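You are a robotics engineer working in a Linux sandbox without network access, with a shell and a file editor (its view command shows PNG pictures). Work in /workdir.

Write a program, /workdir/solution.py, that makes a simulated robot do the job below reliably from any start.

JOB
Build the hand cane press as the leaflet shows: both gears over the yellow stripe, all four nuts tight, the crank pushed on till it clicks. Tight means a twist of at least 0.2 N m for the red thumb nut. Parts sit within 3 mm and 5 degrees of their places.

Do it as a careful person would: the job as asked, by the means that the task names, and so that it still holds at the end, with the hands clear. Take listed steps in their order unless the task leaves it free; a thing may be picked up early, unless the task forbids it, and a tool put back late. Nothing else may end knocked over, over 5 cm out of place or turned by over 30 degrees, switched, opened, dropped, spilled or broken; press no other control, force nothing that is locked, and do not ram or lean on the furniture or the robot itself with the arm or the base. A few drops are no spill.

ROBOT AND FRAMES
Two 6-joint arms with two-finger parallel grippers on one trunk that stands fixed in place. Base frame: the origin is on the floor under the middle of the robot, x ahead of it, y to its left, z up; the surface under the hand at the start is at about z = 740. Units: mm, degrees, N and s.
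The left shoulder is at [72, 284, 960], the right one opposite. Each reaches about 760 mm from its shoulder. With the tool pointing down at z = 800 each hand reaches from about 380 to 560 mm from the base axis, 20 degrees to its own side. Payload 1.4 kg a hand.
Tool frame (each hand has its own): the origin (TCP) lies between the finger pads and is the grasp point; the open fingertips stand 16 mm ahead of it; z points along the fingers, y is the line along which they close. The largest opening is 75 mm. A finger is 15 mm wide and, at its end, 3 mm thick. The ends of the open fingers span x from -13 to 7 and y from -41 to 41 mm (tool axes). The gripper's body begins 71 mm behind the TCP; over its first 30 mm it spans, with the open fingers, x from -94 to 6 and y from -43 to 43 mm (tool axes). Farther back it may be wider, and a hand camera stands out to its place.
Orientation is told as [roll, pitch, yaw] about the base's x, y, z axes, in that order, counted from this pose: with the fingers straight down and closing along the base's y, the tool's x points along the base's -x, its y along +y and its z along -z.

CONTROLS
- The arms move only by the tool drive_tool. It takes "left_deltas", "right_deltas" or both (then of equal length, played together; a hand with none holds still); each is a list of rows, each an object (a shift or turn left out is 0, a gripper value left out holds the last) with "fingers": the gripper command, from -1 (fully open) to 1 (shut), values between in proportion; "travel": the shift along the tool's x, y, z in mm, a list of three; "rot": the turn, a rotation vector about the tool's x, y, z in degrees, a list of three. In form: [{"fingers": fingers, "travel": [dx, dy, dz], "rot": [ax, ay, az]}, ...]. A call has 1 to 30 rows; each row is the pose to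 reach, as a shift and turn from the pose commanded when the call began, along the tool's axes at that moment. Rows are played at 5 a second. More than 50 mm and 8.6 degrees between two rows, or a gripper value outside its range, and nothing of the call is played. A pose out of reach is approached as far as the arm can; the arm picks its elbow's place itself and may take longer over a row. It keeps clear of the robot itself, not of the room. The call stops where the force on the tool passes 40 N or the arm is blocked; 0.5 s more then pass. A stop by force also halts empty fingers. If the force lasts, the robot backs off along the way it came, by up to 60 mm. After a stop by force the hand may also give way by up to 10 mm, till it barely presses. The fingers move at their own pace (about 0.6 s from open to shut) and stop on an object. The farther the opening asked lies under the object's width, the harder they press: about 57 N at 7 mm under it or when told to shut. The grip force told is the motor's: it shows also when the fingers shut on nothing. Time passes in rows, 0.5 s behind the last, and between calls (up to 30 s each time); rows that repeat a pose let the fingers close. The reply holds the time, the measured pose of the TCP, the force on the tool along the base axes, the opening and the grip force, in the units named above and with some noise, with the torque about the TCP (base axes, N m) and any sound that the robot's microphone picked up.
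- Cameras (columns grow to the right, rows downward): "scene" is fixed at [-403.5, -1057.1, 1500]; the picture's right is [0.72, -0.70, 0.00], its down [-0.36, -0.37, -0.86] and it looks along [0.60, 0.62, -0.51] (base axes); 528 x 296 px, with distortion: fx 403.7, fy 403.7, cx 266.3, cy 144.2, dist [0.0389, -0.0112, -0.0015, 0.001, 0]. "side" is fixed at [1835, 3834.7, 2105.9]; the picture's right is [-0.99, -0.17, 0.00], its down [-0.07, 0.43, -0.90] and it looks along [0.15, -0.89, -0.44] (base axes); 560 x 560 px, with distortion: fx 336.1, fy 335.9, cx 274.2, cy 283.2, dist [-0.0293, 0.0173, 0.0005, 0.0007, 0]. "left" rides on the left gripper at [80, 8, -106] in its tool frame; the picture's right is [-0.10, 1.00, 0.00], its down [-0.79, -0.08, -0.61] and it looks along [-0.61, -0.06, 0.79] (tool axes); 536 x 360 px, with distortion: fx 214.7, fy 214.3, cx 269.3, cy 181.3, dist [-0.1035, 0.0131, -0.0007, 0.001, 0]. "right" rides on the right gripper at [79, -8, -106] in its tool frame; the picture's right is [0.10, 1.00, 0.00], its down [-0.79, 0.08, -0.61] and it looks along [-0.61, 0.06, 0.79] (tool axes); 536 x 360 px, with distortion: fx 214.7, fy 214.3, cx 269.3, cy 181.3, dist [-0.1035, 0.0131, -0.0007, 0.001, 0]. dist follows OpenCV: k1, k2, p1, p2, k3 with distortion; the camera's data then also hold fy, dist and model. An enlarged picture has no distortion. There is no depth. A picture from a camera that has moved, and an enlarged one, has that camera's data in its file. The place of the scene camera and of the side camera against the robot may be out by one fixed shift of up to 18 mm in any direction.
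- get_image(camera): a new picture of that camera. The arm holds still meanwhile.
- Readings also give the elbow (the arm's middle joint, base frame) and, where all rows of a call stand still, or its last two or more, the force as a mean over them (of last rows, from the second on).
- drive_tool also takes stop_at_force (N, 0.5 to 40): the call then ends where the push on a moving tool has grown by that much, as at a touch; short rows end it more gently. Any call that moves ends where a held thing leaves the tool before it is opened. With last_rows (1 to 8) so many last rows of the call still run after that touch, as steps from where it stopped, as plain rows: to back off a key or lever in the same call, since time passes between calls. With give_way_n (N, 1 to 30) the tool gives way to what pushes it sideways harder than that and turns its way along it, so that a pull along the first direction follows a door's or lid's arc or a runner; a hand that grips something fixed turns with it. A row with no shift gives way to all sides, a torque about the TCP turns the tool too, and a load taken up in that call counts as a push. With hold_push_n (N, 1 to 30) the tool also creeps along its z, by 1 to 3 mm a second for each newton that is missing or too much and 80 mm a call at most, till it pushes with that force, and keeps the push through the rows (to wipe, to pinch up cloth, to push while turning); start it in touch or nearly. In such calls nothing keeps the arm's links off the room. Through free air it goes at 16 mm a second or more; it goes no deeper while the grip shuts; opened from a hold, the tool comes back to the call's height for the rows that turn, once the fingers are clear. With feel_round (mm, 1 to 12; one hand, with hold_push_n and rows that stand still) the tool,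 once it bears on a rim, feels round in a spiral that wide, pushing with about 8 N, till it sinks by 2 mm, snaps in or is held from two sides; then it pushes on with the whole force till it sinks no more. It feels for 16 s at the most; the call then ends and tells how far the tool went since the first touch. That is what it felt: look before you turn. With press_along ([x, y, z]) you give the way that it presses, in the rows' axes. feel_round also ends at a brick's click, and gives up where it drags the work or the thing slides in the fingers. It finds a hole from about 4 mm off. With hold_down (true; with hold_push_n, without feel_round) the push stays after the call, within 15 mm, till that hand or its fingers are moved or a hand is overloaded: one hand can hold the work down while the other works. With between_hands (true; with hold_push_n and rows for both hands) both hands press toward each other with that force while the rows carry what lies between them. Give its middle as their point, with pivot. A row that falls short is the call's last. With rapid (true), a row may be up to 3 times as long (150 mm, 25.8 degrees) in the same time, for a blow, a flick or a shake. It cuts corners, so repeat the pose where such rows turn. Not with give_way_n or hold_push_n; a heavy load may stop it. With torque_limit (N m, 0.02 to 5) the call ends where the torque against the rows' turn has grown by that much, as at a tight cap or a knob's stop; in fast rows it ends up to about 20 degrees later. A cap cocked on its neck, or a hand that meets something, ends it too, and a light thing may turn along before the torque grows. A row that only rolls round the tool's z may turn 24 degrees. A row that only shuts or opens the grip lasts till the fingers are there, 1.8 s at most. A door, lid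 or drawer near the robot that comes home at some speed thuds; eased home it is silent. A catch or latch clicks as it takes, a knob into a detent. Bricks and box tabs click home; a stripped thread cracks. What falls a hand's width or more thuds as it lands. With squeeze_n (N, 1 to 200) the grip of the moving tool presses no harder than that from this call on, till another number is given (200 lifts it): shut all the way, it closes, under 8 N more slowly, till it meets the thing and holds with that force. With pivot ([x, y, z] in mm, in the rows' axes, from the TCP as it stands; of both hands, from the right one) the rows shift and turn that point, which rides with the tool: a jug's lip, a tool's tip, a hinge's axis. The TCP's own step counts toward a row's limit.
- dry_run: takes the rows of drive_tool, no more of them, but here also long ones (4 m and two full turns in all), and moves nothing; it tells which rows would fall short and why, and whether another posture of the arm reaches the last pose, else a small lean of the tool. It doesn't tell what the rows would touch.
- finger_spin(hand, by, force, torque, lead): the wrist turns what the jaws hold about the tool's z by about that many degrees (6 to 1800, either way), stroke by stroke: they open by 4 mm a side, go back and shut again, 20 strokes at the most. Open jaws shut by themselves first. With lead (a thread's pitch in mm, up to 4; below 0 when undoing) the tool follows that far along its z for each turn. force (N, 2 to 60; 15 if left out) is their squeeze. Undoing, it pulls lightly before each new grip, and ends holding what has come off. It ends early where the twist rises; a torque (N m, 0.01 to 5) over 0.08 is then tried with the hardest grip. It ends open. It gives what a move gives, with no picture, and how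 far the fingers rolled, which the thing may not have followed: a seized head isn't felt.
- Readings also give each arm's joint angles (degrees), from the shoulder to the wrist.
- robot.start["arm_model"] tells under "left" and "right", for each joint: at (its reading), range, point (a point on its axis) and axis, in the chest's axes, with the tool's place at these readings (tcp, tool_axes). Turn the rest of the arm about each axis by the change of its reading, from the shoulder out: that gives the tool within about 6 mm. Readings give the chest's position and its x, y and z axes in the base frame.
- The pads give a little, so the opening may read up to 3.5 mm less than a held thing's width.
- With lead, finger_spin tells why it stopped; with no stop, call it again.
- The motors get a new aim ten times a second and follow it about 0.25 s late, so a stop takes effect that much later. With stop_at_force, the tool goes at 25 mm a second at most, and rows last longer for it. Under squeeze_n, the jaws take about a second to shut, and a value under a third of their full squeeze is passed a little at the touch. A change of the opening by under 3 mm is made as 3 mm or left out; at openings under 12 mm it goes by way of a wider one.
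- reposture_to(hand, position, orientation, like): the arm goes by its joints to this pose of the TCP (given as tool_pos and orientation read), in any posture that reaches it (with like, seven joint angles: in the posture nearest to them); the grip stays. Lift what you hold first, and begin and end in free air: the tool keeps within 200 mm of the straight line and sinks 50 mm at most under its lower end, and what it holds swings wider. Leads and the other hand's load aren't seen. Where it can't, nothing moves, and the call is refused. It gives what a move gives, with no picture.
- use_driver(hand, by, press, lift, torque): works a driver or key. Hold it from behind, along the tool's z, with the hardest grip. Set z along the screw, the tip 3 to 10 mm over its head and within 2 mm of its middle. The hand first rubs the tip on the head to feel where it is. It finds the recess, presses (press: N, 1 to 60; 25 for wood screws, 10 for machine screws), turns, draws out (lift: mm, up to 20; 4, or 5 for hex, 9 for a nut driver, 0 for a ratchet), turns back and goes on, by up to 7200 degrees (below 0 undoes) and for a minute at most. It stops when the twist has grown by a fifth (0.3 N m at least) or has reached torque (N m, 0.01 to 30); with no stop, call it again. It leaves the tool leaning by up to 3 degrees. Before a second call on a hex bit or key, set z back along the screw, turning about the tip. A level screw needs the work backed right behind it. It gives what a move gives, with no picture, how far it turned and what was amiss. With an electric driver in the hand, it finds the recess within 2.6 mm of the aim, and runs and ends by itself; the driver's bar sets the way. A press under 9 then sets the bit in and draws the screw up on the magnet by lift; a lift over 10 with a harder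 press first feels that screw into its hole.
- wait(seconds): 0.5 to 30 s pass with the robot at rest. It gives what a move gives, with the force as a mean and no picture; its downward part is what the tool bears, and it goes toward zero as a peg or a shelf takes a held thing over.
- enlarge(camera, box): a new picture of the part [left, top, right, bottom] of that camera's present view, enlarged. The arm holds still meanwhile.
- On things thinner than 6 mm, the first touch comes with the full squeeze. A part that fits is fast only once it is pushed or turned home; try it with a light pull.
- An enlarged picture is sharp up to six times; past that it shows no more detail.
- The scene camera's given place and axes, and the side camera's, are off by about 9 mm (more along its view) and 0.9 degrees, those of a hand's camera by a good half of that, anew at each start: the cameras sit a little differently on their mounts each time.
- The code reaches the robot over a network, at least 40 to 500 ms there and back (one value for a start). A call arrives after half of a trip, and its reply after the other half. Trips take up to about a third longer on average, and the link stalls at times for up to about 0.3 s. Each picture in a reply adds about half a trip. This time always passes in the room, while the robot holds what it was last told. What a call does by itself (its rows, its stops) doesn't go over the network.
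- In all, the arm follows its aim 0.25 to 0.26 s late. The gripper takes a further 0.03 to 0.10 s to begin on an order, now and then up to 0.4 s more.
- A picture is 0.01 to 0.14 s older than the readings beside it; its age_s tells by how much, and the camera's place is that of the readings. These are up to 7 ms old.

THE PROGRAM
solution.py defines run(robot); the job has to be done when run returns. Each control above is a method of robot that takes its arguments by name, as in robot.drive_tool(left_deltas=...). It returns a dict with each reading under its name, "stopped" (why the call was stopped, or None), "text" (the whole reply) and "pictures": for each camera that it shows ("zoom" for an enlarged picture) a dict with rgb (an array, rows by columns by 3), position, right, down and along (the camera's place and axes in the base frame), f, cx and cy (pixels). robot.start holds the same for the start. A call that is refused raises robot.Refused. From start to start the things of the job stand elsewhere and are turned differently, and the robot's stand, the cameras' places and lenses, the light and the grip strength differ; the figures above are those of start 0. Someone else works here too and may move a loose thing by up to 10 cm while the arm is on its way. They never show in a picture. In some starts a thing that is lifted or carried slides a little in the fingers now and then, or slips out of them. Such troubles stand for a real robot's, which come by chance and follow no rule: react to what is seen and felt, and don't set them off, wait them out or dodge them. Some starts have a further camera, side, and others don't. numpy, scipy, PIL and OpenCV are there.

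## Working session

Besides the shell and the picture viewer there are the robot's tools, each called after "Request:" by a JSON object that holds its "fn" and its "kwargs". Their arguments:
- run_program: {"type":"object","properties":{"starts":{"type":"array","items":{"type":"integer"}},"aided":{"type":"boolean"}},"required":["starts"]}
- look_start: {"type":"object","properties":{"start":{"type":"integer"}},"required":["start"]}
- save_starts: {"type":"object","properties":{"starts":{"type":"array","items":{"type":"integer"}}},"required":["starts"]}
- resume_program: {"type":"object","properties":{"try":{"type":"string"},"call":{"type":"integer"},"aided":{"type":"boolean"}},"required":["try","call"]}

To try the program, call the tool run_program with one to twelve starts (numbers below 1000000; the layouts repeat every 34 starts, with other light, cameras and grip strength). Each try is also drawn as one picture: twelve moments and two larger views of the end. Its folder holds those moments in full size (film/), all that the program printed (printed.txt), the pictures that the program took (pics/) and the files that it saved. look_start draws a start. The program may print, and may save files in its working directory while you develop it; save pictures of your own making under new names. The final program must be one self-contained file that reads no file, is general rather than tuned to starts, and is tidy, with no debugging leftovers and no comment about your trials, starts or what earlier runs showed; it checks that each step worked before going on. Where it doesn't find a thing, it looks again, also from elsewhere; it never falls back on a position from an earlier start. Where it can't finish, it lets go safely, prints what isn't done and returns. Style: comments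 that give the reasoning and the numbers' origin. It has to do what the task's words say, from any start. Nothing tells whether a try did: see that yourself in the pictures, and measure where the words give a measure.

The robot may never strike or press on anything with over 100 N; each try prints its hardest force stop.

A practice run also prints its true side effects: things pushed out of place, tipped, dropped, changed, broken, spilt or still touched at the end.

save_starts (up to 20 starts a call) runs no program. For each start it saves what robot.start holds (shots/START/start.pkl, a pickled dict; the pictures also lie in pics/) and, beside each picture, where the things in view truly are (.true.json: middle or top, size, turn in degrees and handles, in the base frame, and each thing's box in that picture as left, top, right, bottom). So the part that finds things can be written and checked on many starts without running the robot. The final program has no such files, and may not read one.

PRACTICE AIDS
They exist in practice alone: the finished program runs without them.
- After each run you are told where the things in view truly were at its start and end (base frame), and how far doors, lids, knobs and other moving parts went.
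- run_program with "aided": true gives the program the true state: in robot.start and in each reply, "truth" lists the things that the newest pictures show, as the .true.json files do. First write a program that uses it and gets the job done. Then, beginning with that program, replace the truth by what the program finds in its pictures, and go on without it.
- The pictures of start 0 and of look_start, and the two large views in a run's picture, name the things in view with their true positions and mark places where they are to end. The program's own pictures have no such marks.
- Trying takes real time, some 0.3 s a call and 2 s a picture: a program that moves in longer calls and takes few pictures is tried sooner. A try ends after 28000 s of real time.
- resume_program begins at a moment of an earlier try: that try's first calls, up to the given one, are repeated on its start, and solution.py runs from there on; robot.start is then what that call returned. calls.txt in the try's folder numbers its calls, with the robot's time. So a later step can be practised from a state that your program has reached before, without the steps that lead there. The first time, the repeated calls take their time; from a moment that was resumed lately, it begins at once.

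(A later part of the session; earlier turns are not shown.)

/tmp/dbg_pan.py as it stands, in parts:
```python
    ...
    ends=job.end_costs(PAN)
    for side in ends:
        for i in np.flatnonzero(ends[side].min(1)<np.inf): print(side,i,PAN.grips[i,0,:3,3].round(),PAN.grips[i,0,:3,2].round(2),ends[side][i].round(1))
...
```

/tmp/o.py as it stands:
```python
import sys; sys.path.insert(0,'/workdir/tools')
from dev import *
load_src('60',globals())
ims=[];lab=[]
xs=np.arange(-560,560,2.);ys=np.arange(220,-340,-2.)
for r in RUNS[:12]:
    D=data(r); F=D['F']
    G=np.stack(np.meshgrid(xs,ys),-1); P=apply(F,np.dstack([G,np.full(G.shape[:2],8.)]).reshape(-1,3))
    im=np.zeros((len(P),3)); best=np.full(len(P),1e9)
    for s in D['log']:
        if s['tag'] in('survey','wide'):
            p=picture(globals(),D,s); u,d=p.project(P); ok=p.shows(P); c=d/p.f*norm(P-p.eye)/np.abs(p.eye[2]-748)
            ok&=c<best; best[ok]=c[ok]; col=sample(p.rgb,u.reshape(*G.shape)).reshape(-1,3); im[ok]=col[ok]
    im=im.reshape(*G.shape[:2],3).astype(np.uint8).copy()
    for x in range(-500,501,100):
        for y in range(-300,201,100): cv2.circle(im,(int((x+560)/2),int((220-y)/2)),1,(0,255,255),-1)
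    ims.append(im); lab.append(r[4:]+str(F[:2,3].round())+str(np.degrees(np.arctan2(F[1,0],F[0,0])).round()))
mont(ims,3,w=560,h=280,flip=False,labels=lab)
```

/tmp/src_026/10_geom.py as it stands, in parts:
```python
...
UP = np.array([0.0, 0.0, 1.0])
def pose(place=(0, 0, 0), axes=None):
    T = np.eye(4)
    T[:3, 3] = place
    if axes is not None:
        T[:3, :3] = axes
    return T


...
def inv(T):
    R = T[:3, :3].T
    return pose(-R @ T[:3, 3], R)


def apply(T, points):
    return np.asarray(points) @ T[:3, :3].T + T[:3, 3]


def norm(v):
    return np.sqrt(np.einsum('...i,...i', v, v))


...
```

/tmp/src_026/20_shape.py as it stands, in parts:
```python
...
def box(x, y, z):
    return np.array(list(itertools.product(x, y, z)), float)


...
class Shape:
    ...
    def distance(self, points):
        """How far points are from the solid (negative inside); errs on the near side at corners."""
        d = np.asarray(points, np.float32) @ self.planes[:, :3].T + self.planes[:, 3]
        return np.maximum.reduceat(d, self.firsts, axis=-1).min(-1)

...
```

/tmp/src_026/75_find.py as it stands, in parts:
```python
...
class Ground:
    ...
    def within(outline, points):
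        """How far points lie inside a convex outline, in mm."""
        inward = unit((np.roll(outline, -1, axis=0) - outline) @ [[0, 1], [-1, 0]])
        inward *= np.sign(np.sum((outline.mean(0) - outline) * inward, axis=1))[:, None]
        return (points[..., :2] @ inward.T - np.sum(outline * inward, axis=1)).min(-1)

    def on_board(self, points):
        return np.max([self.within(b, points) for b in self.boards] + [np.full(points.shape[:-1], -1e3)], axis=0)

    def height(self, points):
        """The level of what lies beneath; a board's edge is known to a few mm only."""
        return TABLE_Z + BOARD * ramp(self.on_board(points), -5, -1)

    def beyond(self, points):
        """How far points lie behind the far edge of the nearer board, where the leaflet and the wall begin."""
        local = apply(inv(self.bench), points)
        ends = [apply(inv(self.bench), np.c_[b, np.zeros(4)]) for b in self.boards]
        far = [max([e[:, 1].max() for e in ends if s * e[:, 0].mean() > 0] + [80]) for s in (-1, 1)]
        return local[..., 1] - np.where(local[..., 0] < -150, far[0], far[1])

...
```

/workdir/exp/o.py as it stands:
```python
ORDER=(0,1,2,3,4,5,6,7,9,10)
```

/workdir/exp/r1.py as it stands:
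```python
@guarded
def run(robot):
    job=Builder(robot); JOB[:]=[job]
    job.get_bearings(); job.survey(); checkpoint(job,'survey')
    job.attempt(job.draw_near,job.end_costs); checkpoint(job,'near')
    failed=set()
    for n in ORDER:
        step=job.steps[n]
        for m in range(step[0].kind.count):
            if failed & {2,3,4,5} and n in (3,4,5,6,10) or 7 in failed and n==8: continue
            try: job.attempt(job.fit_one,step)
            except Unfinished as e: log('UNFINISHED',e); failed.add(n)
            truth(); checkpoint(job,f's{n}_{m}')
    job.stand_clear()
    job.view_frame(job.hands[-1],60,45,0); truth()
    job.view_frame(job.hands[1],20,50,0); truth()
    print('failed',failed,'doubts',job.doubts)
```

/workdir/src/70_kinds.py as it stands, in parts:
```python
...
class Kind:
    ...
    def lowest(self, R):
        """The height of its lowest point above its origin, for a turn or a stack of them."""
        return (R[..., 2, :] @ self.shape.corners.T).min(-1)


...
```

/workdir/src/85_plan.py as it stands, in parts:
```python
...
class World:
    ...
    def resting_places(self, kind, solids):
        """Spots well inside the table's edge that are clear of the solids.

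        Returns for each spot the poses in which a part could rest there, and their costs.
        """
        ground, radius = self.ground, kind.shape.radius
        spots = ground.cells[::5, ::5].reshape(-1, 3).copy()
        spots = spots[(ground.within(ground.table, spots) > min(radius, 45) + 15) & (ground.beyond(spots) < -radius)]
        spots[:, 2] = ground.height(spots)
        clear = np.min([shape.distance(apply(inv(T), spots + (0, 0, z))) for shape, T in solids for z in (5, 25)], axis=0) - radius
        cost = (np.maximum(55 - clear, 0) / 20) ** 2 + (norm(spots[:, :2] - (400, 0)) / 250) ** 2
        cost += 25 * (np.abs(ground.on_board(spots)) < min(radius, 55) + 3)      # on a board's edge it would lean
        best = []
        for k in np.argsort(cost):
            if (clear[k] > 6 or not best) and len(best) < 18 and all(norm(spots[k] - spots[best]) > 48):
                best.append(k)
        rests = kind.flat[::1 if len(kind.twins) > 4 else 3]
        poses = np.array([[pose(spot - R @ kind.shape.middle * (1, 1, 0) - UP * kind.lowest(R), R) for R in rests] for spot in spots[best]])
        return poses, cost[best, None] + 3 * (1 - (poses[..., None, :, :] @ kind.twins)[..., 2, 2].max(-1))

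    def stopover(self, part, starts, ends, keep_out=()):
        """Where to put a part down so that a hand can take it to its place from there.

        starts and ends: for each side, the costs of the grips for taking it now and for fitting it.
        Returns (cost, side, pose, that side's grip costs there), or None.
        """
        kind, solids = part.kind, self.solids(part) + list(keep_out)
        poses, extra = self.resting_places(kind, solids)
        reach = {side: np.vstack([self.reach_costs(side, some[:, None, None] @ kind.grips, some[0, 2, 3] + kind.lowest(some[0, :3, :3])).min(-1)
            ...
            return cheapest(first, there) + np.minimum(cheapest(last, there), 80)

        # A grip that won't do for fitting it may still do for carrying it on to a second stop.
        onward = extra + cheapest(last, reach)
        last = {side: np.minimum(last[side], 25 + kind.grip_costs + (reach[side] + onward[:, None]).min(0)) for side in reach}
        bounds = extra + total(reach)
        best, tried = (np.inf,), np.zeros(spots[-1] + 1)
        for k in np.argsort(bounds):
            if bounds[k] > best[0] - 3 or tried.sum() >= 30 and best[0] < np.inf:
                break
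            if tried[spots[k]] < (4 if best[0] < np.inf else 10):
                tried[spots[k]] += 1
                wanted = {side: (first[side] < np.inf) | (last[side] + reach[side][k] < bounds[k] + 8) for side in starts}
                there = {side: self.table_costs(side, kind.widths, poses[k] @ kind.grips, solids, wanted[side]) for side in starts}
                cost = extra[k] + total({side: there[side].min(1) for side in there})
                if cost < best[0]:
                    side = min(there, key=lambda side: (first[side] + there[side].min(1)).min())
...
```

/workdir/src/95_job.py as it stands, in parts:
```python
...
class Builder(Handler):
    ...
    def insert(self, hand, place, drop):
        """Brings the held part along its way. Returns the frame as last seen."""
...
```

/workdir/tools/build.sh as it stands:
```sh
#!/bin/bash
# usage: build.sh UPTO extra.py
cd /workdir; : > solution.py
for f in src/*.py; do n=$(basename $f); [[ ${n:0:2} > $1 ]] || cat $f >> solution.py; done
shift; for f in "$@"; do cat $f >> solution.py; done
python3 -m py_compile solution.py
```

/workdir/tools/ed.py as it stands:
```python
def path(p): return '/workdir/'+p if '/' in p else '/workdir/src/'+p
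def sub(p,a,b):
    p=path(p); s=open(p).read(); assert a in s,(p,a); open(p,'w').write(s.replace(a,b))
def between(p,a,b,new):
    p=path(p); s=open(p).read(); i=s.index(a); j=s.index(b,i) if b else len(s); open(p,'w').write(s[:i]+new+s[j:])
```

```bash
cd /workdir && python3 - <<'E'
import sys; sys.path.insert(0,'tools')
from ed import *
s=open('src/85_plan.py').read()
a=s.index("        ground, radius = self.ground, kind.shape.radius"); b=s.index("    def stopover(")
new='''        ground, shape, cells = self.ground, kind.shape, self.ground.cells.copy()
        cells[..., 2] = ground.height(cells)
        free = np.min([solid.distance(apply(inv(T), cells[::2, ::2] + (0, 0, z))) for solid, T in solids for z in (5, 25)], axis=0)
        spots = cells[::5, ::5].reshape(-1, 3)
        spots = spots[(ground.within(ground.table, spots) > min(shape.radius, 45) + 15) & (ground.beyond(spots) < -shape.radius)]
        rests = kind.flat[::1 if len(kind.twins) > 4 else 3]
        outlines = (box(*np.linspace(shape.probes[0], shape.probes[-1], 4).T) - shape.middle) @ rests.transpose(0, 2, 1)
        covered = spots[:, None, None, :2] + outlines[..., :2]      # by each spot and way of resting
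        index = np.round((covered - cells[0, 0, :2]) @ ground.bench[:2, 1::-1] / (2 * ground.CELL)).astype(int)
        index = tuple(np.moveaxis(np.clip(index, 0, np.array(free.shape) - 1), -1, 0))
        clear, board = free[index].min(-1), ground.on_board(cells[::2, ::2])[index]
        cost = np.where(clear > 10, (np.maximum(60 - clear, 0) / 20) ** 2, np.inf) + (norm(spots[:, None, :2] - (400, 0)) / 250) ** 2
        cost += 25 * ((board.min(-1) < 2) & (board.max(-1) > -8))      # on a board's edge it would lean
        cost += 3 * (1 - (rests[:, None] @ kind.twins[:, :3, :3])[..., 2, 2].max(-1))      # rather upright
        best = []
        for k in np.argsort(cost.min(1)):
            if len(best) < 24 and all(norm(spots[k] - spots[best]) > 44):
                best.append(k)
        return np.array([[pose(spot - R @ shape.middle * (1, 1, 0) - UP * kind.lowest(R), R) for R in rests] for spot in spots[best]]), cost[best]

'''
s=s[:a]+new+s[b:]
s=s.replace("            if bounds[k] > best[0] - 3 or tried","            if bounds[k] >= best[0] - 3 or tried")
open('src/85_plan.py','w').write(s)
E
sed -i 's/^    for side in ends:$/    for side in []:/' /tmp/dbg_pan.py; python3 /tmp/dbg_pan.py 5 3 2>&1 | cut -c1-200 | head -60
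```

```text
(24, 30, 4, 4)
[606.  29.] 1.8 [inf  2. inf] [0 5 0]
[636.  74.] 1.0 [inf  1. inf] [0 6 0]
[651.  -1.] 1.0 [inf  6. inf] [0 5 0]
[591.  74.] 4.1 [inf  1. inf] [0 4 0]
[651. 119.] 3.0 [inf  1. inf] [0 7 0]
[606. -16.] 2.3 [inf  2. inf] [0 7 0]
[606. 119.] 4.1 [inf  1. inf] [0 4 0]
[ 589. -391.] 3.3 [inf inf inf] [0 0 0]
[561.  14.] inf [inf  1. inf] [0 5 0]
[ 634. -421.] 5.0 [inf inf inf] [0 0 0]
[651. -46.] 28.3 [inf  8. inf] [0 3 0]
[413. 465.] 9.4 [3. 1. 1.] [10 16 10]
[682. 359.] 33.1 [inf  4. inf] [0 4 0]
[682. 314.] inf [inf  2. inf] [0 2 0]
[ 635. -181.] 5.5 [inf inf inf] [0 0 0]
[682. 269.] inf [inf  4. inf] [0 2 0]
[546.  59.] inf [inf  1. inf] [0 3 0]
[457. 224.] inf [4. 1. 2.] [ 6 11  7]
[442. 284.] inf [4. 1. 2.] [3 8 5]
[593. 464.] 31.3 [inf  1. inf] [ 0 10  0]
[473. 464.] inf [3. 1. 1.] [ 7 14  7]
[ 634. -376.] inf [inf inf inf] [0 0 0]
[652. 209.] inf [inf 14. inf] [0 3 0]
[442. 329.] inf [5. 1. 3.] [ 6 12  8]
12.467043882771058 [412.5 464.6 753.3] 1.1086751149999996
(24, 30, 4, 4)
[602. 102.] 2.4 [inf  7. inf] [0 1 0]
[632.  57.] 0.9 [inf  5. inf] [0 3 0]
[602. 147.] 2.6 [inf  8. inf] [0 1 0]
[647. 102.] 1.1 [inf  4. inf] [0 2 0]
[647. 147.] 1.3 [inf  6. inf] [0 3 0]
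[632. 192.] 2.4 [inf  7. inf] [0 1 0]
[ 647. -348.] 4.7 [inf inf inf] [0 0 0]
[557.  72.] inf [inf inf inf] [0 0 0]
[557. 117.] inf [inf inf inf] [0 0 0]
[557. 162.] inf [inf inf  4.] [0 0 3]
[587. 207.] 5.5 [inf inf inf] [0 0 0]
[692. 462.] 34.4 [inf  8. inf] [0 1 0]
[ 467. -108.] inf [inf  4. inf] [0 6 0]
[692. 402.] inf [inf  6. inf] [0 1 0]
[ 602. -333.] 6.2 [inf inf inf] [0 0 0]
[527. -78.] inf [inf  4. inf] [0 2 0]
[692. 342.] inf [inf  4. inf] [0 1 0]
[647. 237.] 32.6 [inf  5. inf] [0 3 0]
[422. 552.] 9.1 [5. 4. 1.] [ 6  8 10]
[587.  27.] 30.8 [inf  5. inf] [0 1 0]
[572. -78.] inf [inf inf inf] [0 0 0]
[632. -78.] inf [inf  7. inf] [0 1 0]
[602. 552.] 32.8 [inf  5. inf] [0 2 0]
[482. 552.] inf [inf  4.  1.] [0 5 6]
18.331207768344253 [422.1 551.8 753.3] 1.1340053070000007
```

```bash
cd /workdir && (python3 tools/plan_all.py 3 5 1 2 6 > /tmp/p1.txt 2>&1 &) ; python3 tools/plan_all.py 9 4 10 12 17 > /tmp/p2.txt 2>&1; sleep 10; cat /tmp/p1.txt /tmp/p2.txt | cut -c1-400; sed -n 120,200p exp/spy.py; cat tools/sum.py
```

```text
3 [432. 132.] near(putl[467,282]) pan(putl[422,552]) brass(putr[512,-108]) white(putr[497,-123]) black(putr[422,-48]) bridge(c16 putr[467,-108]) nut(stroke150/-25) crank(c13 [60]) T875 cpu26
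5 [431.  45.] near(putr[455,-106]) pan(putl[413,465]) white(putr[545,-136]) nut(stroke150/-40) nut(c20 putr[425,-225]) feed(putl[442,269]) crank([0]) T839 cpu28
1 [428.  35.] white(putr[526,-146]) bridge(c16) nut(stroke150/-35) nut(stroke160/-20) crank([0]) T749 cpu19
2 [431.  87.] black(putr[460,-93]) nut(stroke150/-40) nut(putr[415,-93]) crank(c15 putr[431,-159] [0]) T791 cpu22
6 [430. 109.] brass(putr[472,-39]) black(putr[459,-70]) bridge(putr[444,-71]) nut(stroke150/-20) nut(c13) crank(c19 putr[464,-69] c14 [90]) T789 cpu23
9 [428.  51.] near(c15 putl[435,216]) pan(putl[384,485]) white(putr[634,10]) nut(stroke150/-40) crank([60]) T792 cpu24
4 [427.  30.] near(putl[412,435]) bridge(c16) nut(stroke150/-25) nut(putr[413,-150] stroke160/-20) crank(putr[423,-122] [90]) T794 cpu23
10 [427.  77.] bridge(c17) nut(stroke155/-15) nut(stroke145/-40) nut(c13) crank(c18 putr[408,-130] [90]) T755 cpu19
12 [429.   1.] near(putl[339,403]) nut(stroke150/-25) nut(stroke155/-15) crank(c14 [90]) T751 cpu21
17 [429. -22.] near(putl[516,263]) brass(putr[589,-97]) nut(stroke160/-25) nut(stroke145/-30) crank(c15 [90]) T781 cpu22
        r=None
        try: r=f(s,hand,*a,**k); return r
        finally:
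            if hand.part:
                press=r if isinstance(r,np.ndarray) else a[1] if name=='push_on' else None
                if press is not None:
                    T=inv(press)@hand.tool@hand.held; log('HELD',name,T[:3,3],rotvec(T[:3,:3]),'F',hand.reading('contact_force'))
    setattr(Builder,name,g)
for n in ('insert','push_on','line_up'): held_log(n)
def truth():
    T=STATE.get('truth') or []; f=[t for t in T if 'frame' in t['name']]
    if not f: return log('TRUTH none')
    F=pose((*f[0]['centre'][:2],740),rot('z',f[0]['yaw'])); W=JOB[0].world.press
    if F[:3,0]@W[:3,0]<0: F=F@turn('z',180)
    out=[]
    for t in T:
        c=apply(inv(F),t['centre'])
        if abs(c[0])<150 and abs(c[1])<90 and t is not f[0]: out.append(f"{t['name'].split()[0][:5]}{c.round().astype(int).tolist()}y{(t['yaw']-f[0]['yaw']+90)%180-90:.0f}t{t['tilt']}".replace(' ',''))
    log('TRUTH',f[0]['centre'][:2],f[0]['yaw'],' '.join(out))
JOB=[]; TRACE=[]
_take=Hand.take
def take_(s,reply,command):
    _take(s,reply,command); TRACE.append(dict(j=s.reading('joint angles'),pos=s.reading('tool_pos'),call=STATE['calls'],side=s.side,q=s.read_q,aim=joints(s.side,s.command),F=s.reading('contact_force'),M=s.reading('ft_torque'),part=s.part.kind.name if s.part else None,where=STATE.get('where'),tag=STATE.get('tag'),true=s.q,bias=s.bias.copy(),held=s.held))
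Hand.take=take_
class P(pickle.Pickler):
    def persistent_id(s,o):
        if isinstance(o,Spy): return 'robot'
        if isinstance(o,(Shape,Kind)):
            for n,v in NAMED.items():
                if v is o: return n
        if isinstance(o,type) and o.__name__ in('Hand','Part','World','Ground','Place','Builder'): return 'C'+o.__name__
def checkpoint(job,tag,**extra):
    flush_pic(); P(open(f'ck/{tag}.pkl','wb')).dump((STATE['calls'],job,extra)); log('CHECKPOINT',tag,'call',STATE['calls'],'t',STATE['t'],'cpu',time.process_time(),'rss',__import__('resource').getrusage(0).ru_maxrss//1000,time.strftime('%H:%M:%S'))
def restore(robot,path):
    class U(pickle.Unpickler):
        def persistent_load(s,n): return robot if n=='robot' else globals()[n[1:]] if n[0]=='C' else NAMED[n]
    STATE['calls'],job,extra=U(open(path,'rb')).load()
    fresh=leaflet()
    for a,b in zip(fresh,job.steps):
        for x,y in zip(a,b): x.part=y.part; x.done=getattr(y,'done',y.part is not None)
    for h in job.hands.values():
        for k,v in dict(bias=np.zeros(6),weight=0.,push=np.zeros(3),retreat=[],clicked=False).items(): h.__dict__.setdefault(k,v)
        h.__dict__.pop('droop',None)
    for p in job.world.parts: p.__dict__.setdefault('rise',0.)
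    job.hands[1].mate,job.hands[-1].mate=job.hands[-1],job.hands[1]; job.world.hands=job.hands; job.world.__dict__.setdefault('missed',[]); job.__dict__.setdefault('doubts',[]); job.steps=fresh; job.__dict__.setdefault('frame_moved',False); JOB[:]=[job]
    return job
_play=Hand.play
def play_(s,aims,*a,**k):
    r=_play(s,aims,*a,**k)
    if STATE.get('where') in('screw_down','tighten'): log('play',len(aims),k,r,'M',s.reading('ft_torque').round(2).tolist(),'F',s.reading('contact_force'),'lag',gap(s.tool,forward(s.side,aims[-1])))
    return r
Hand.play=play_
def guarded(f):
    def run(robot):
        try: f(Spy(robot))
        except (Exception,KeyboardInterrupt): log(traceback.format_exc()); builtins.print(traceback.format_exc()[-600:])
        flush_pic(); pickle.dump(TRACE,open('trace.pkl','wb'))
    return run
import sys,re,glob
for d in sorted(glob.glob(f'/workdir/runs/{sys.argv[1]}_*'),key=lambda d:int(d.split('start')[1])):
    out=[];ev=[]
    for l in open(d+'/log.txt'):
        w=l.split()
        if len(w)<2: continue
        if w[1]=='CHECKPOINT':
            s=''; last=None;n=0
            for e in ev+[None]:
                if e==last: n+=1
                else:
                    if last: s+=last+(str(n) if n>1 else '')+' '
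                    last,n=e,1
            out.append(f"{w[2]}@{w[0]}"+(f"[{s.strip()}]" if s else '')); ev=[]; tail=' '.join(w[7:])
        elif w[1]=='MISHAP': ev.append('M:'+('slip' if 'slipped' in l else 'slid' if 'slid' in l else 'nogo' if 'not go' in l else 'frame' if 'frame' in l else w[-1]))
        elif w[1]=='UNFINISHED': ev.append('UNF:'+w[2])
        elif w[1]=='take' and w[2]=='->' and w[3]=='None': ev.append('miss')
        elif w[1]=='inspect' and w[2]=='->' and w[3]=='False': ev.append('gone')
        elif w[1]=='put_down' and w[2]!='->': ev.append('put')
        elif w[1]=='drag' and w[2]!='->': ev.append('drag')
        elif w[1]=='advance' and w[2]=='->' and w[3]=='False': ev.append('snag')
        elif w[1]=='REFUSED' or w[0].startswith('Traceback'): ev.append('CRASH')
        elif 'heard' in l: ev.append(l.split('heard:')[1].split()[0].strip(','))
    print(d.split('_')[-1],' '.join(out),ev,tail)
```

```bash
cd /workdir && printf 'ORDER=range(11)\nLIMIT=2900\n' > exp/o.py && tools/build.sh 99 exp/spy.py exp/o.py exp/r1.py && python3 -c "import ast;ast.parse(open('solution.py').read())" && rm -rf /tmp/src_029 && cp -r src /tmp/src_029 && df -h /workdir | tail -1 && du -sh runs
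```

```text
/dev/vda        252G  9.0G   73G  12% /
7.4G	runs
```

Request:
{"fn": "run_program", "kwargs": {"starts": [35,36,37,38,39,43,44,46,51,55], "aided": true}}

```text
start 35: the program ran to its end; ended at 2160 s after 1384 calls; force stops 0; side effects: none; picture: runs/029_start35/film.png
truly, at the start (base frame, mm): short-shafted roller middle [599.0, 307.0, 780.0], turned -110.0 degrees; hand press frame middle [613.0, 40.0, 831.0], turned -90.0 degrees; long-shafted roller middle [690.0, 313.0, 780.0], turned -113.0 degrees; juice pan middle [420.0, 380.0, 761.0], turned 0.0 degrees; pulp strainer middle [536.0, 214.0, 758.0], turned -78.0 degrees; feed plate middle [447.0, 267.0, 760.0], turned -78.0 degrees; brass bearing block middle [467.0, -116.0, 762.0], turned 163.0 degrees; white spacer block middle [530.0, -131.0, 775.0], turned -8.0 degrees; black top block middle [431.0, -130.0, 761.0], turned -90.0 degrees; clamp bridge middle [664.0, -130.0, 755.0], turned -90.0 degrees; brass bearing block middle [525.0, -271.0, 762.0], turned 9.0 degrees; white spacer block middle [570.0, -401.0, 753.0], turned 157.0 degrees; black top block middle [415.0, -189.0, 761.0], turned 50.0 degrees; clamp bridge middle [613.0, -211.0, 755.0], turned -4.0 degrees; red thumb nut middle [407.0, -278.0, 756.0], turned -156.0 degrees; red thumb nut middle [489.0, -267.0, 756.0], turned -90.0 degrees
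truly, at the end (base frame, mm): short-shafted roller middle [432.0, 49.0, 812.0], turned -179.0 degrees; hand press frame middle [432.0, 39.0, 831.0], turned -89.0 degrees; long-shafted roller middle [431.0, 37.0, 866.0], turned -179.0 degrees; juice pan middle [431.0, 39.0, 768.0], turned -89.0 degrees; pulp strainer middle [430.0, 40.0, 769.0], turned -89.0 degrees; feed plate middle [374.0, 39.0, 840.0], turned -89.0 degrees; brass bearing block middle [431.0, 104.0, 799.0], turned 91.0 degrees; white spacer block middle [432.0, -25.0, 840.0], turned -89.0 degrees; black top block middle [432.0, -25.0, 880.0], turned -89.0 degrees; clamp bridge middle [432.0, -26.0, 901.0], turned -90.0 degrees; brass bearing block middle [433.0, -25.0, 799.0], turned -89.0 degrees; white spacer block middle [430.0, 104.0, 840.0], turned -89.0 degrees; black top block middle [431.0, 104.0, 880.0], turned 91.0 degrees; clamp bridge middle [430.0, 102.0, 901.0], turned -89.0 degrees; red thumb nut middle [401.0, 103.0, 916.0], turned -86.0 degrees; red thumb nut middle [461.0, 104.0, 916.0], turned -146.0 degrees
failed set() doubts ['crank']

start 36: the program ran to its end; ended at 2008 s after 1210 calls; force stops 0; side effects: none; picture: runs/029_start36/film.png
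truly, at the start (base frame, mm): short-shafted roller middle [599.0, 357.0, 780.0], turned -115.0 degrees; hand press frame middle [613.0, 90.0, 831.0], turned -90.0 degrees; long-shafted roller middle [690.0, 363.0, 780.0], turned -117.0 degrees; juice pan middle [428.0, 442.0, 761.0], turned 150.0 degrees; pulp strainer middle [536.0, 264.0, 758.0], turned -78.0 degrees; feed plate middle [447.0, 317.0, 760.0], turned -78.0 degrees; brass bearing block middle [509.0, -67.0, 762.0], turned -2.0 degrees; white spacer block middle [581.0, -80.0, 775.0], turned -90.0 degrees; black top block middle [412.0, -72.0, 761.0], turned 46.0 degrees; clamp bridge middle [664.0, -80.0, 755.0], turned -90.0 degrees; brass bearing block middle [506.0, -155.0, 762.0], turned -90.0 degrees; white spacer block middle [555.0, -246.0, 775.0], turned 122.0 degrees; black top block middle [431.0, -155.0, 761.0], turned -90.0 degrees; clamp bridge middle [664.0, -155.0, 755.0], turned -90.0 degrees; red thumb nut middle [431.0, -217.0, 756.0], turned -90.0 degrees; red thumb nut middle [438.0, -298.0, 751.0], turned 145.0 degrees
truly, at the end (base frame, mm): short-shafted roller middle [438.0, 100.0, 812.0], turned -177.0 degrees; hand press frame middle [439.0, 93.0, 831.0], turned -87.0 degrees; long-shafted roller middle [439.0, 90.0, 866.0], turned -177.0 degrees; juice pan middle [438.0, 92.0, 768.0], turned 93.0 degrees; pulp strainer middle [437.0, 92.0, 769.0], turned -87.0 degrees; feed plate middle [379.0, 91.0, 840.0], turned -87.0 degrees; brass bearing block middle [435.0, 156.0, 799.0], turned -87.0 degrees; white spacer block middle [435.0, 157.0, 840.0], turned -87.0 degrees; black top block middle [442.0, 29.0, 880.0], turned 93.0 degrees; clamp bridge middle [435.0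, 155.0, 901.0], turned -87.0 degrees; brass bearing block middle [443.0, 28.0, 799.0], turned -87.0 degrees; white spacer block middle [442.0, 29.0, 840.0], turned 93.0 degrees; black top block middle [436.0, 157.0, 880.0], turned -87.0 degrees; clamp bridge middle [441.0, 28.0, 901.0], turned -87.0 degrees; red thumb nut middle [406.0, 155.0, 916.0], turned -38.0 degrees; red thumb nut middle [412.0, 27.0, 916.0], turned -145.0 degrees
failed set() doubts ['crank']

start 37: the program ran to its end; ended at 2501 s after 1280 calls; force stops 0; side effects: none; picture: runs/029_start37/film.png
truly, at the start (base frame, mm): short-shafted roller middle [599.0, 407.0, 780.0], turned -124.0 degrees; hand press frame middle [598.0, 139.0, 831.0], turned -89.0 degrees; long-shafted roller middle [690.0, 413.0, 780.0], turned -127.0 degrees; juice pan middle [508.0, 445.0, 761.0], turned -78.0 degrees; pulp strainer middle [536.0, 314.0, 758.0], turned -78.0 degrees; feed plate middle [398.0, 396.0, 757.0], turned -71.0 degrees; brass bearing block middle [475.0, -5.0, 762.0], turned -157.0 degrees; white spacer block middle [663.0, -237.0, 775.0], turned -83.0 degrees; black top block middle [426.0, -45.0, 761.0], turned 167.0 degrees; clamp bridge middle [664.0, -30.0, 755.0], turned -90.0 degrees; brass bearing block middle [528.0, -122.0, 762.0], turned -144.0 degrees; white spacer block middle [518.0, -177.0, 775.0], turned 87.0 degrees; black top block middle [439.0, -199.0, 761.0], turned 84.0 degrees; clamp bridge middle [632.0, -116.0, 755.0], turned 103.0 degrees; red thumb nut middle [524.0, -19.0, 756.0], turned 58.0 degrees; red thumb nut middle [465.0, -248.0, 752.0], turned 2.0 degrees
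truly, at the end (base frame, mm): short-shafted roller middle [433.0, 147.0, 812.0], turned -176.0 degrees; hand press frame middle [433.0, 140.0, 831.0], turned -86.0 degrees; long-shafted roller middle [433.0, 137.0, 866.0], turned -176.0 degrees; juice pan middle [432.0, 139.0, 768.0], turned -86.0 degrees; pulp strainer middle [431.0, 138.0, 769.0], turned -87.0 degrees; feed plate middle [374.0, 137.0, 840.0], turned 94.0 degrees; brass bearing block middle [429.0, 204.0, 799.0], turned 94.0 degrees; white spacer block middle [428.0, 204.0, 840.0], turned 94.0 degrees; black top block middle [428.0, 204.0, 880.0], turned 94.0 degrees; clamp bridge middle [428.0, 203.0, 901.0], turned -87.0 degrees; brass bearing block middle [438.0, 76.0, 799.0], turned -86.0 degrees; white spacer block middle [438.0, 76.0, 840.0], turned 94.0 degrees; black top block middle [437.0, 76.0, 880.0], turned 94.0 degrees; clamp bridge middle [436.0, 75.0, 901.0], turned 93.0 degrees; red thumb nut middle [399.0, 202.0, 916.0], turned 64.0 degrees; red thumb nut middle [407.0, 74.0, 916.0], turned 67.0 degrees
failed set() doubts []

start 38: the program ran to its end; ended at 2581 s after 1521 calls; force stops 0; side effects: none; picture: runs/029_start38/film.png
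truly, at the start (base frame, mm): short-shafted roller middle [599.0, 307.0, 780.0], turned -118.0 degrees; hand press frame middle [613.0, 40.0, 831.0], turned -90.0 degrees; long-shafted roller middle [690.0, 313.0, 780.0], turned -121.0 degrees; juice pan middle [508.0, 345.0, 761.0], turned -78.0 degrees; pulp strainer middle [536.0, 214.0, 758.0], turned -78.0 degrees; feed plate middle [447.0, 267.0, 760.0], turned -78.0 degrees; brass bearing block middle [468.0, -75.0, 758.0], turned -108.0 degrees; white spacer block middle [476.0, -138.0, 775.0], turned -124.0 degrees; black top block middle [431.0, -130.0, 761.0], turned -90.0 degrees; clamp bridge middle [664.0, -130.0, 755.0], turned -90.0 degrees; brass bearing block middle [506.0, -205.0, 762.0], turned -90.0 degrees; white spacer block middle [548.0, -235.0, 775.0], turned 66.0 degrees; black top block middle [478.0, -258.0, 761.0], turned -170.0 degrees; clamp bridge middle [623.0, -202.0, 755.0], turned -154.0 degrees; red thumb nut middle [409.0, -257.0, 756.0], turned -35.0 degrees; red thumb nut middle [397.0, -312.0, 756.0], turned -112.0 degrees
truly, at the end (base frame, mm): short-shafted roller middle [444.0, 51.0, 812.0], turned -178.0 degrees; hand press frame middle [444.0, 42.0, 831.0], turned -88.0 degrees; long-shafted roller middle [444.0, 39.0, 866.0], turned -178.0 degrees; juice pan middle [443.0, 42.0, 768.0], turned -88.0 degrees; pulp strainer middle [443.0, 44.0, 769.0], turned -88.0 degrees; feed plate middle [385.0, 41.0, 840.0], turned -88.0 degrees; brass bearing block middle [442.0, 106.0, 799.0], turned -88.0 degrees; white spacer block middle [442.0, 106.0, 840.0], turned -88.0 degrees; black top block middle [442.0, 106.0, 880.0], turned -88.0 degrees; clamp bridge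 middle [445.0, -23.0, 901.0], turned -89.0 degrees; brass bearing block middle [446.0, -23.0, 799.0], turned -88.0 degrees; white spacer block middle [445.0, -23.0, 840.0], turned 92.0 degrees; black top block middle [446.0, -22.0, 880.0], turned 92.0 degrees; clamp bridge middle [441.0, 105.0, 901.0], turned -88.0 degrees; red thumb nut middle [476.0, -21.0, 916.0], turned -86.0 degrees; red thumb nut middle [416.0, -23.0, 916.0], turned -114.0 degrees
failed set() doubts ['crank']

start 39: the program ran to its end; ended at 2806 s after 1832 calls; force stops 6, the hardest at 46 N; side effects: none; picture: runs/029_start39/film.png
truly, at the start (base frame, mm): short-shafted roller middle [599.0, 307.0, 780.0], turned -122.0 degrees; hand press frame middle [606.0, 38.0, 831.0], turned -91.0 degrees; long-shafted roller middle [690.0, 313.0, 780.0], turned -125.0 degrees; juice pan middle [508.0, 345.0, 761.0], turned -78.0 degrees; pulp strainer middle [536.0, 214.0, 758.0], turned -78.0 degrees; feed plate middle [393.0, 283.0, 757.0], turned 88.0 degrees; brass bearing block middle [399.0, -268.0, 762.0], turned -94.0 degrees; white spacer block middle [549.0, -102.0, 775.0], turned -118.0 degrees; black top block middle [470.0, -78.0, 758.0], turned 150.0 degrees; clamp bridge middle [664.0, -130.0, 755.0], turned -90.0 degrees; brass bearing block middle [534.0, -231.0, 762.0], turned 68.0 degrees; white spacer block middle [510.0, -156.0, 775.0], turned 64.0 degrees; black top block middle [473.0, -241.0, 761.0], turned 21.0 degrees; clamp bridge middle [643.0, -247.0, 755.0], turned 85.0 degrees; red thumb nut middle [405.0, -161.0, 756.0], turned 85.0 degrees; red thumb nut middle [706.0, -355.0, 752.0], turned 12.0 degrees
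truly, at the end (base frame, mm): short-shafted roller middle [458.0, 45.0, 812.0], turned 176.0 degrees; hand press frame middle [456.0, 36.0, 831.0], turned -94.0 degrees; long-shafted roller middle [456.0, 33.0, 866.0], turned 175.0 degrees; juice pan middle [456.0, 34.0, 768.0], turned -94.0 degrees; pulp strainer middle [454.0, 35.0, 769.0], turned -94.0 degrees; feed plate middle [398.0, 39.0, 840.0], turned 85.0 degrees; brass bearing block middle [462.0, 100.0, 799.0], turned -94.0 degrees; white spacer block middle [462.0, 100.0, 840.0], turned 85.0 degrees; black top block middle [462.0, 100.0, 880.0], turned 86.0 degrees; clamp bridge middle [460.0, 98.0, 901.0], turned -95.0 degrees; brass bearing block middle [452.0, -29.0, 799.0], turned 86.0 degrees; white spacer block middle [451.0, -29.0, 840.0], turned 85.0 degrees; black top block middle [451.0, -28.0, 880.0], turned 86.0 degrees; clamp bridge middle [451.0, -29.0, 901.0], turned 86.0 degrees; red thumb nut middle [481.0, -31.0, 916.0], turned 17.0 degrees; red thumb nut middle [673.0, 229.0, 760.0], turned 95.0 degrees
failed {8} doubts ['crank']

start 43: the program ran to its end; ended at 2345 s after 1254 calls; force stops 0; side effects: none; picture: runs/029_start43/film.png
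truly, at the start (base frame, mm): short-shafted roller middle [599.0, 307.0, 780.0], turned -121.0 degrees; hand press frame middle [613.0, 40.0, 831.0], turned -90.0 degrees; long-shafted roller middle [690.0, 313.0, 780.0], turned -124.0 degrees; juice pan middle [508.0, 345.0, 761.0], turned -78.0 degrees; pulp strainer middle [536.0, 214.0, 758.0], turned -78.0 degrees; feed plate middle [392.0, 324.0, 758.0], turned -103.0 degrees; brass bearing block middle [476.0, -146.0, 762.0], turned -105.0 degrees; white spacer block middle [473.0, -88.0, 771.0], turned -178.0 degrees; black top block middle [431.0, -130.0, 761.0], turned -90.0 degrees; clamp bridge middle [664.0, -130.0, 755.0], turned -90.0 degrees; brass bearing block middle [506.0, -205.0, 762.0], turned -90.0 degrees; white spacer block middle [485.0, -391.0, 753.0], turned 58.0 degrees; black top block middle [463.0, -256.0, 761.0], turned 153.0 degrees; clamp bridge middle [664.0, -205.0, 755.0], turned -90.0 degrees; red thumb nut middle [416.0, -194.0, 756.0], turned 94.0 degrees; red thumb nut middle [446.0, -81.0, 751.0], turned 67.0 degrees
truly, at the end (base frame, mm): short-shafted roller middle [447.0, 50.0, 812.0], turned -178.0 degrees; hand press frame middle [448.0, 42.0, 831.0], turned -88.0 degrees; long-shafted roller middle [448.0, 40.0, 866.0], turned -178.0 degrees; juice pan middle [446.0, 44.0, 768.0], turned -88.0 degrees; pulp strainer middle [446.0, 44.0, 769.0], turned -88.0 degrees; feed plate middle [389.0, 40.0, 840.0], turned 92.0 degrees; brass bearing block middle [446.0, 106.0, 799.0], turned -88.0 degrees; white spacer block middle [446.0, 107.0, 840.0], turned 92.0 degrees; black top block middle [446.0, 107.0, 880.0], turned -88.0 degrees; clamp bridge middle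 [445.0, 105.0, 901.0], turned -88.0 degrees; brass bearing block middle [449.0, -22.0, 799.0], turned -88.0 degrees; white spacer block middle [450.0, -22.0, 840.0], turned 92.0 degrees; black top block middle [450.0, -22.0, 880.0], turned 92.0 degrees; clamp bridge middle [449.0, -21.0, 901.0], turned -88.0 degrees; red thumb nut middle [480.0, -21.0, 916.0], turned -33.0 degrees; red thumb nut middle [476.0, 107.0, 916.0], turned -148.0 degrees
failed set() doubts ['crank']

start 44: the program ran to its end; ended at 2295 s after 1350 calls; force stops 0; side effects: none; picture: runs/029_start44/film.png
truly, at the start (base frame, mm): short-shafted roller middle [540.0, 390.0, 780.0], turned -117.0 degrees; hand press frame middle [540.0, 84.0, 831.0], turned -87.0 degrees; long-shafted roller middle [631.0, 396.0, 780.0], turned -120.0 degrees; juice pan middle [450.0, 430.0, 761.0], turned -79.0 degrees; pulp strainer middle [476.0, 298.0, 758.0], turned -79.0 degrees; feed plate middle [357.0, 368.0, 760.0], turned 111.0 degrees; brass bearing block middle [419.0, -103.0, 762.0], turned -6.0 degrees; white spacer block middle [392.0, -293.0, 771.0], turned 168.0 degrees; black top block middle [381.0, -80.0, 761.0], turned -90.0 degrees; clamp bridge middle [547.0, -79.0, 755.0], turned 56.0 degrees; brass bearing block middle [501.0, -307.0, 758.0], turned -76.0 degrees; white spacer block middle [531.0, -155.0, 775.0], turned -90.0 degrees; black top block middle [365.0, -173.0, 761.0], turned 104.0 degrees; clamp bridge middle [614.0, -155.0, 755.0], turned -90.0 degrees; red thumb nut middle [381.0, -217.0, 756.0], turned -91.0 degrees; red thumb nut middle [359.0, -277.0, 756.0], turned 51.0 degrees
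truly, at the end (base frame, mm): short-shafted roller middle [431.0, 88.0, 812.0], turned -175.0 degrees; hand press frame middle [431.0, 80.0, 831.0], turned -86.0 degrees; long-shafted roller middle [431.0, 77.0, 866.0], turned -176.0 degrees; juice pan middle [430.0, 82.0, 768.0], turned -85.0 degrees; pulp strainer middle [432.0, 80.0, 769.0], turned -85.0 degrees; feed plate middle [373.0, 76.0, 840.0], turned 95.0 degrees; brass bearing block middle [426.0, 144.0, 799.0], turned -85.0 degrees; white spacer block middle [426.0, 145.0, 840.0], turned 94.0 degrees; black top block middle [427.0, 145.0, 880.0], turned -86.0 degrees; clamp bridge middle [425.0, 144.0, 901.0], turned 94.0 degrees; brass bearing block middle [436.0, 16.0, 799.0], turned -85.0 degrees; white spacer block middle [435.0, 16.0, 840.0], turned -86.0 degrees; black top block middle [436.0, 16.0, 880.0], turned 94.0 degrees; clamp bridge middle [435.0, 17.0, 901.0], turned -86.0 degrees; red thumb nut middle [466.0, 19.0, 916.0], turned 75.0 degrees; red thumb nut middle [406.0, 14.0, 916.0], turned 7.0 degrees
failed set() doubts ['crank']

start 46: the program ran to its end; ended at 1906 s after 1022 calls; force stops 0; side effects: none; picture: runs/029_start46/film.png
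truly, at the start (base frame, mm): short-shafted roller middle [549.0, 257.0, 780.0], turned -118.0 degrees; hand press frame middle [563.0, -10.0, 831.0], turned -90.0 degrees; long-shafted roller middle [640.0, 263.0, 780.0], turned -121.0 degrees; juice pan middle [458.0, 295.0, 761.0], turned -78.0 degrees; pulp strainer middle [486.0, 164.0, 758.0], turned -78.0 degrees; feed plate middle [397.0, 217.0, 760.0], turned -78.0 degrees; brass bearing block middle [486.0, -127.0, 758.0], turned 84.0 degrees; white spacer block middle [531.0, -180.0, 775.0], turned -90.0 degrees; black top block middle [384.0, -197.0, 761.0], turned -17.0 degrees; brass bearing block middle [432.0, -275.0, 762.0], turned 101.0 degrees; white spacer block middle [509.0, -237.0, 775.0], turned 175.0 degrees; black top block middle [381.0, -255.0, 761.0], turned -90.0 degrees; red thumb nut middle [374.0, -299.0, 756.0], turned 7.0 degrees; red thumb nut middle [439.0, -317.0, 756.0], turned -90.0 degrees; red thumb nut middle [413.0, -147.0, 756.0], turned -173.0 degrees; red thumb nut middle [451.0, -207.0, 756.0], turned -66.0 degrees
truly, at the end (base frame, mm): short-shafted roller middle [438.0, -1.0, 812.0], turned 180.0 degrees; hand press frame middle [438.0, -10.0, 831.0], turned -90.0 degrees; long-shafted roller middle [438.0, -13.0, 866.0], turned -180.0 degrees; juice pan middle [437.0, -9.0, 768.0], turned -89.0 degrees; pulp strainer middle [437.0, -11.0, 769.0], turned -89.0 degrees; feed plate middle [378.0, -9.0, 840.0], turned -90.0 degrees; brass bearing block middle [438.0, 54.0, 799.0], turned -90.0 degrees; white spacer block middle [438.0, -75.0, 840.0], turned -90.0 degrees; black top block middle [438.0, 54.0, 880.0], turned -90.0 degrees; clamp bridge middle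 [437.0, 53.0, 901.0], turned -90.0 degrees; brass bearing block middle [438.0, -75.0, 799.0], turned 90.0 degrees; white spacer block middle [438.0, 54.0, 840.0], turned 90.0 degrees; black top block middle [438.0, -74.0, 880.0], turned -90.0 degrees; clamp bridge middle [437.0, -75.0, 901.0], turned -90.0 degrees; red thumb nut middle [408.0, -74.0, 916.0], turned -104.0 degrees; red thumb nut middle [435.0, -81.0, 916.0], turned -125.0 degrees
failed {8} doubts ['crank']

start 51: the program ran to its end; ended at 2902 s after 2130 calls; force stops 0; side effects: cp nut0 is still touched; picture: runs/029_start51/film.png
truly, at the start (base frame, mm): short-shafted roller middle [599.0, 257.0, 780.0], turned -124.0 degrees; hand press frame middle [613.0, -13.0, 831.0], turned -89.0 degrees; long-shafted roller middle [690.0, 263.0, 780.0], turned -126.0 degrees; juice pan middle [454.0, 378.0, 758.0], turned 70.0 degrees; pulp strainer middle [536.0, 164.0, 758.0], turned -78.0 degrees; feed plate middle [400.0, 222.0, 757.0], turned -69.0 degrees; brass bearing block middle [478.0, -133.0, 760.0], turned -174.0 degrees; white spacer block middle [581.0, -180.0, 775.0], turned -90.0 degrees; black top block middle [431.0, -180.0, 761.0], turned -90.0 degrees; clamp bridge middle [664.0, -180.0, 755.0], turned -90.0 degrees; brass bearing block middle [517.0, -311.0, 762.0], turned -153.0 degrees; white spacer block middle [494.0, -206.0, 775.0], turned -60.0 degrees; black top block middle [410.0, -277.0, 761.0], turned -2.0 degrees; clamp bridge middle [664.0, -255.0, 755.0], turned -90.0 degrees; red thumb nut middle [407.0, -340.0, 756.0], turned -82.0 degrees; red thumb nut middle [489.0, -317.0, 756.0], turned -90.0 degrees
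truly, at the end (base frame, mm): short-shafted roller middle [434.0, -9.0, 812.0], turned 0.0 degrees; hand press frame middle [434.0, -16.0, 831.0], turned -90.0 degrees; long-shafted roller middle [434.0, -21.0, 866.0], turned -179.0 degrees; juice pan middle [434.0, -16.0, 768.0], turned -90.0 degrees; pulp strainer middle [433.0, -14.0, 769.0], turned -89.0 degrees; feed plate middle [400.0, 222.0, 757.0], turned -69.0 degrees; brass bearing block middle [434.0, 49.0, 799.0], turned -90.0 degrees; white spacer block middle [433.0, 49.0, 840.0], turned -90.0 degrees; black top block middle [434.0, 49.0, 880.0], turned -90.0 degrees; clamp bridge middle [433.0, 47.0, 901.0], turned -90.0 degrees; brass bearing block middle [434.0, -80.0, 799.0], turned -90.0 degrees; white spacer block middle [435.0, -80.0, 840.0], turned -90.0 degrees; black top block middle [434.0, -79.0, 880.0], turned -90.0 degrees; clamp bridge middle [433.0, -81.0, 901.0], turned -90.0 degrees; red thumb nut middle [404.0, 48.0, 916.0], turned -49.0 degrees; red thumb nut middle [464.0, -80.0, 916.0], turned 177.0 degrees
~~~^^
  File "solution.py", line 854, in relax
    self.play([self.q] * 2)
    ~~~~~~~~~^^^^^^^^^^^^^^
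  File "solution.py", line 2604, in play_
    r=_play(s,aims,*a,**k)
  File "solution.py", line 806, in play
    self.take(self.robot.drive_tool(**{self.name + '_deltas': rows}, **options), command)
              ~~~~~~~~~~~~~~~~~~~~~^^^^^^^^^^^^^^^^^^^^^^^^^^^^^^^^^^^^^^^^^^^^
  File "solution.py", line 2454, in g
    if STATE['t']>globals().get('LIMIT',1e9): raise KeyboardInterrupt('time')
                                              ^^^^^^^^^^^^^^^^^^^^^^^^^^^^^^^
KeyboardInterrupt: time

start 55: the program ran to its end; ended at 1847 s after 1166 calls; force stops 0; side effects: none; picture: runs/029_start55/film.png
truly, at the start (base frame, mm): short-shafted roller middle [480.0, 466.0, 780.0], turned -120.0 degrees; hand press frame middle [513.0, 190.0, 831.0], turned -90.0 degrees; long-shafted roller middle [570.0, 477.0, 780.0], turned -123.0 degrees; juice pan middle [300.0, 431.0, 761.0], turned -63.0 degrees; pulp strainer middle [420.0, 371.0, 758.0], turned -76.0 degrees; feed plate middle [425.0, 591.0, 757.0], turned -177.0 degrees; brass bearing block middle [311.0, -105.0, 762.0], turned -44.0 degrees; white spacer block middle [584.0, -236.0, 753.0], turned 130.0 degrees; black top block middle [331.0, 20.0, 761.0], turned -90.0 degrees; clamp bridge middle [492.0, 25.0, 755.0], turned 64.0 degrees; brass bearing block middle [406.0, -55.0, 762.0], turned -90.0 degrees; white spacer block middle [481.0, -55.0, 775.0], turned -90.0 degrees; black top block middle [325.0, -166.0, 761.0], turned 88.0 degrees; clamp bridge middle [564.0, -55.0, 755.0], turned -90.0 degrees; red thumb nut middle [360.0, 68.0, 751.0], turned 0.0 degrees; red thumb nut middle [329.0, -35.0, 756.0], turned 115.0 degrees
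truly, at the end (base frame, mm): short-shafted roller middle [447.0, 199.0, 812.0], turned -176.0 degrees; hand press frame middle [447.0, 193.0, 831.0], turned -86.0 degrees; long-shafted roller middle [447.0, 190.0, 866.0], turned -176.0 degrees; juice pan middle [446.0, 194.0, 768.0], turned -85.0 degrees; pulp strainer middle [446.0, 194.0, 769.0], turned -86.0 degrees; feed plate middle [388.0, 188.0, 840.0], turned -85.0 degrees; brass bearing block middle [443.0, 256.0, 799.0], turned 94.0 degrees; white spacer block middle [452.0, 128.0, 840.0], turned 94.0 degrees; black top block middle [452.0, 129.0, 880.0], turned -85.0 degrees; clamp bridge middle [451.0, 130.0, 901.0], turned 94.0 degrees; brass bearing block middle [452.0, 129.0, 799.0], turned -86.0 degrees; white spacer block middle [442.0, 257.0, 840.0], turned -86.0 degrees; black top block middle [442.0, 257.0, 880.0], turned 94.0 degrees; clamp bridge middle [442.0, 256.0, 901.0], turned -86.0 degrees; red thumb nut middle [413.0, 254.0, 916.0], turned -99.0 degrees; red thumb nut middle [422.0, 127.0, 916.0], turned -160.0 degrees
failed set() doubts ['crank']
```

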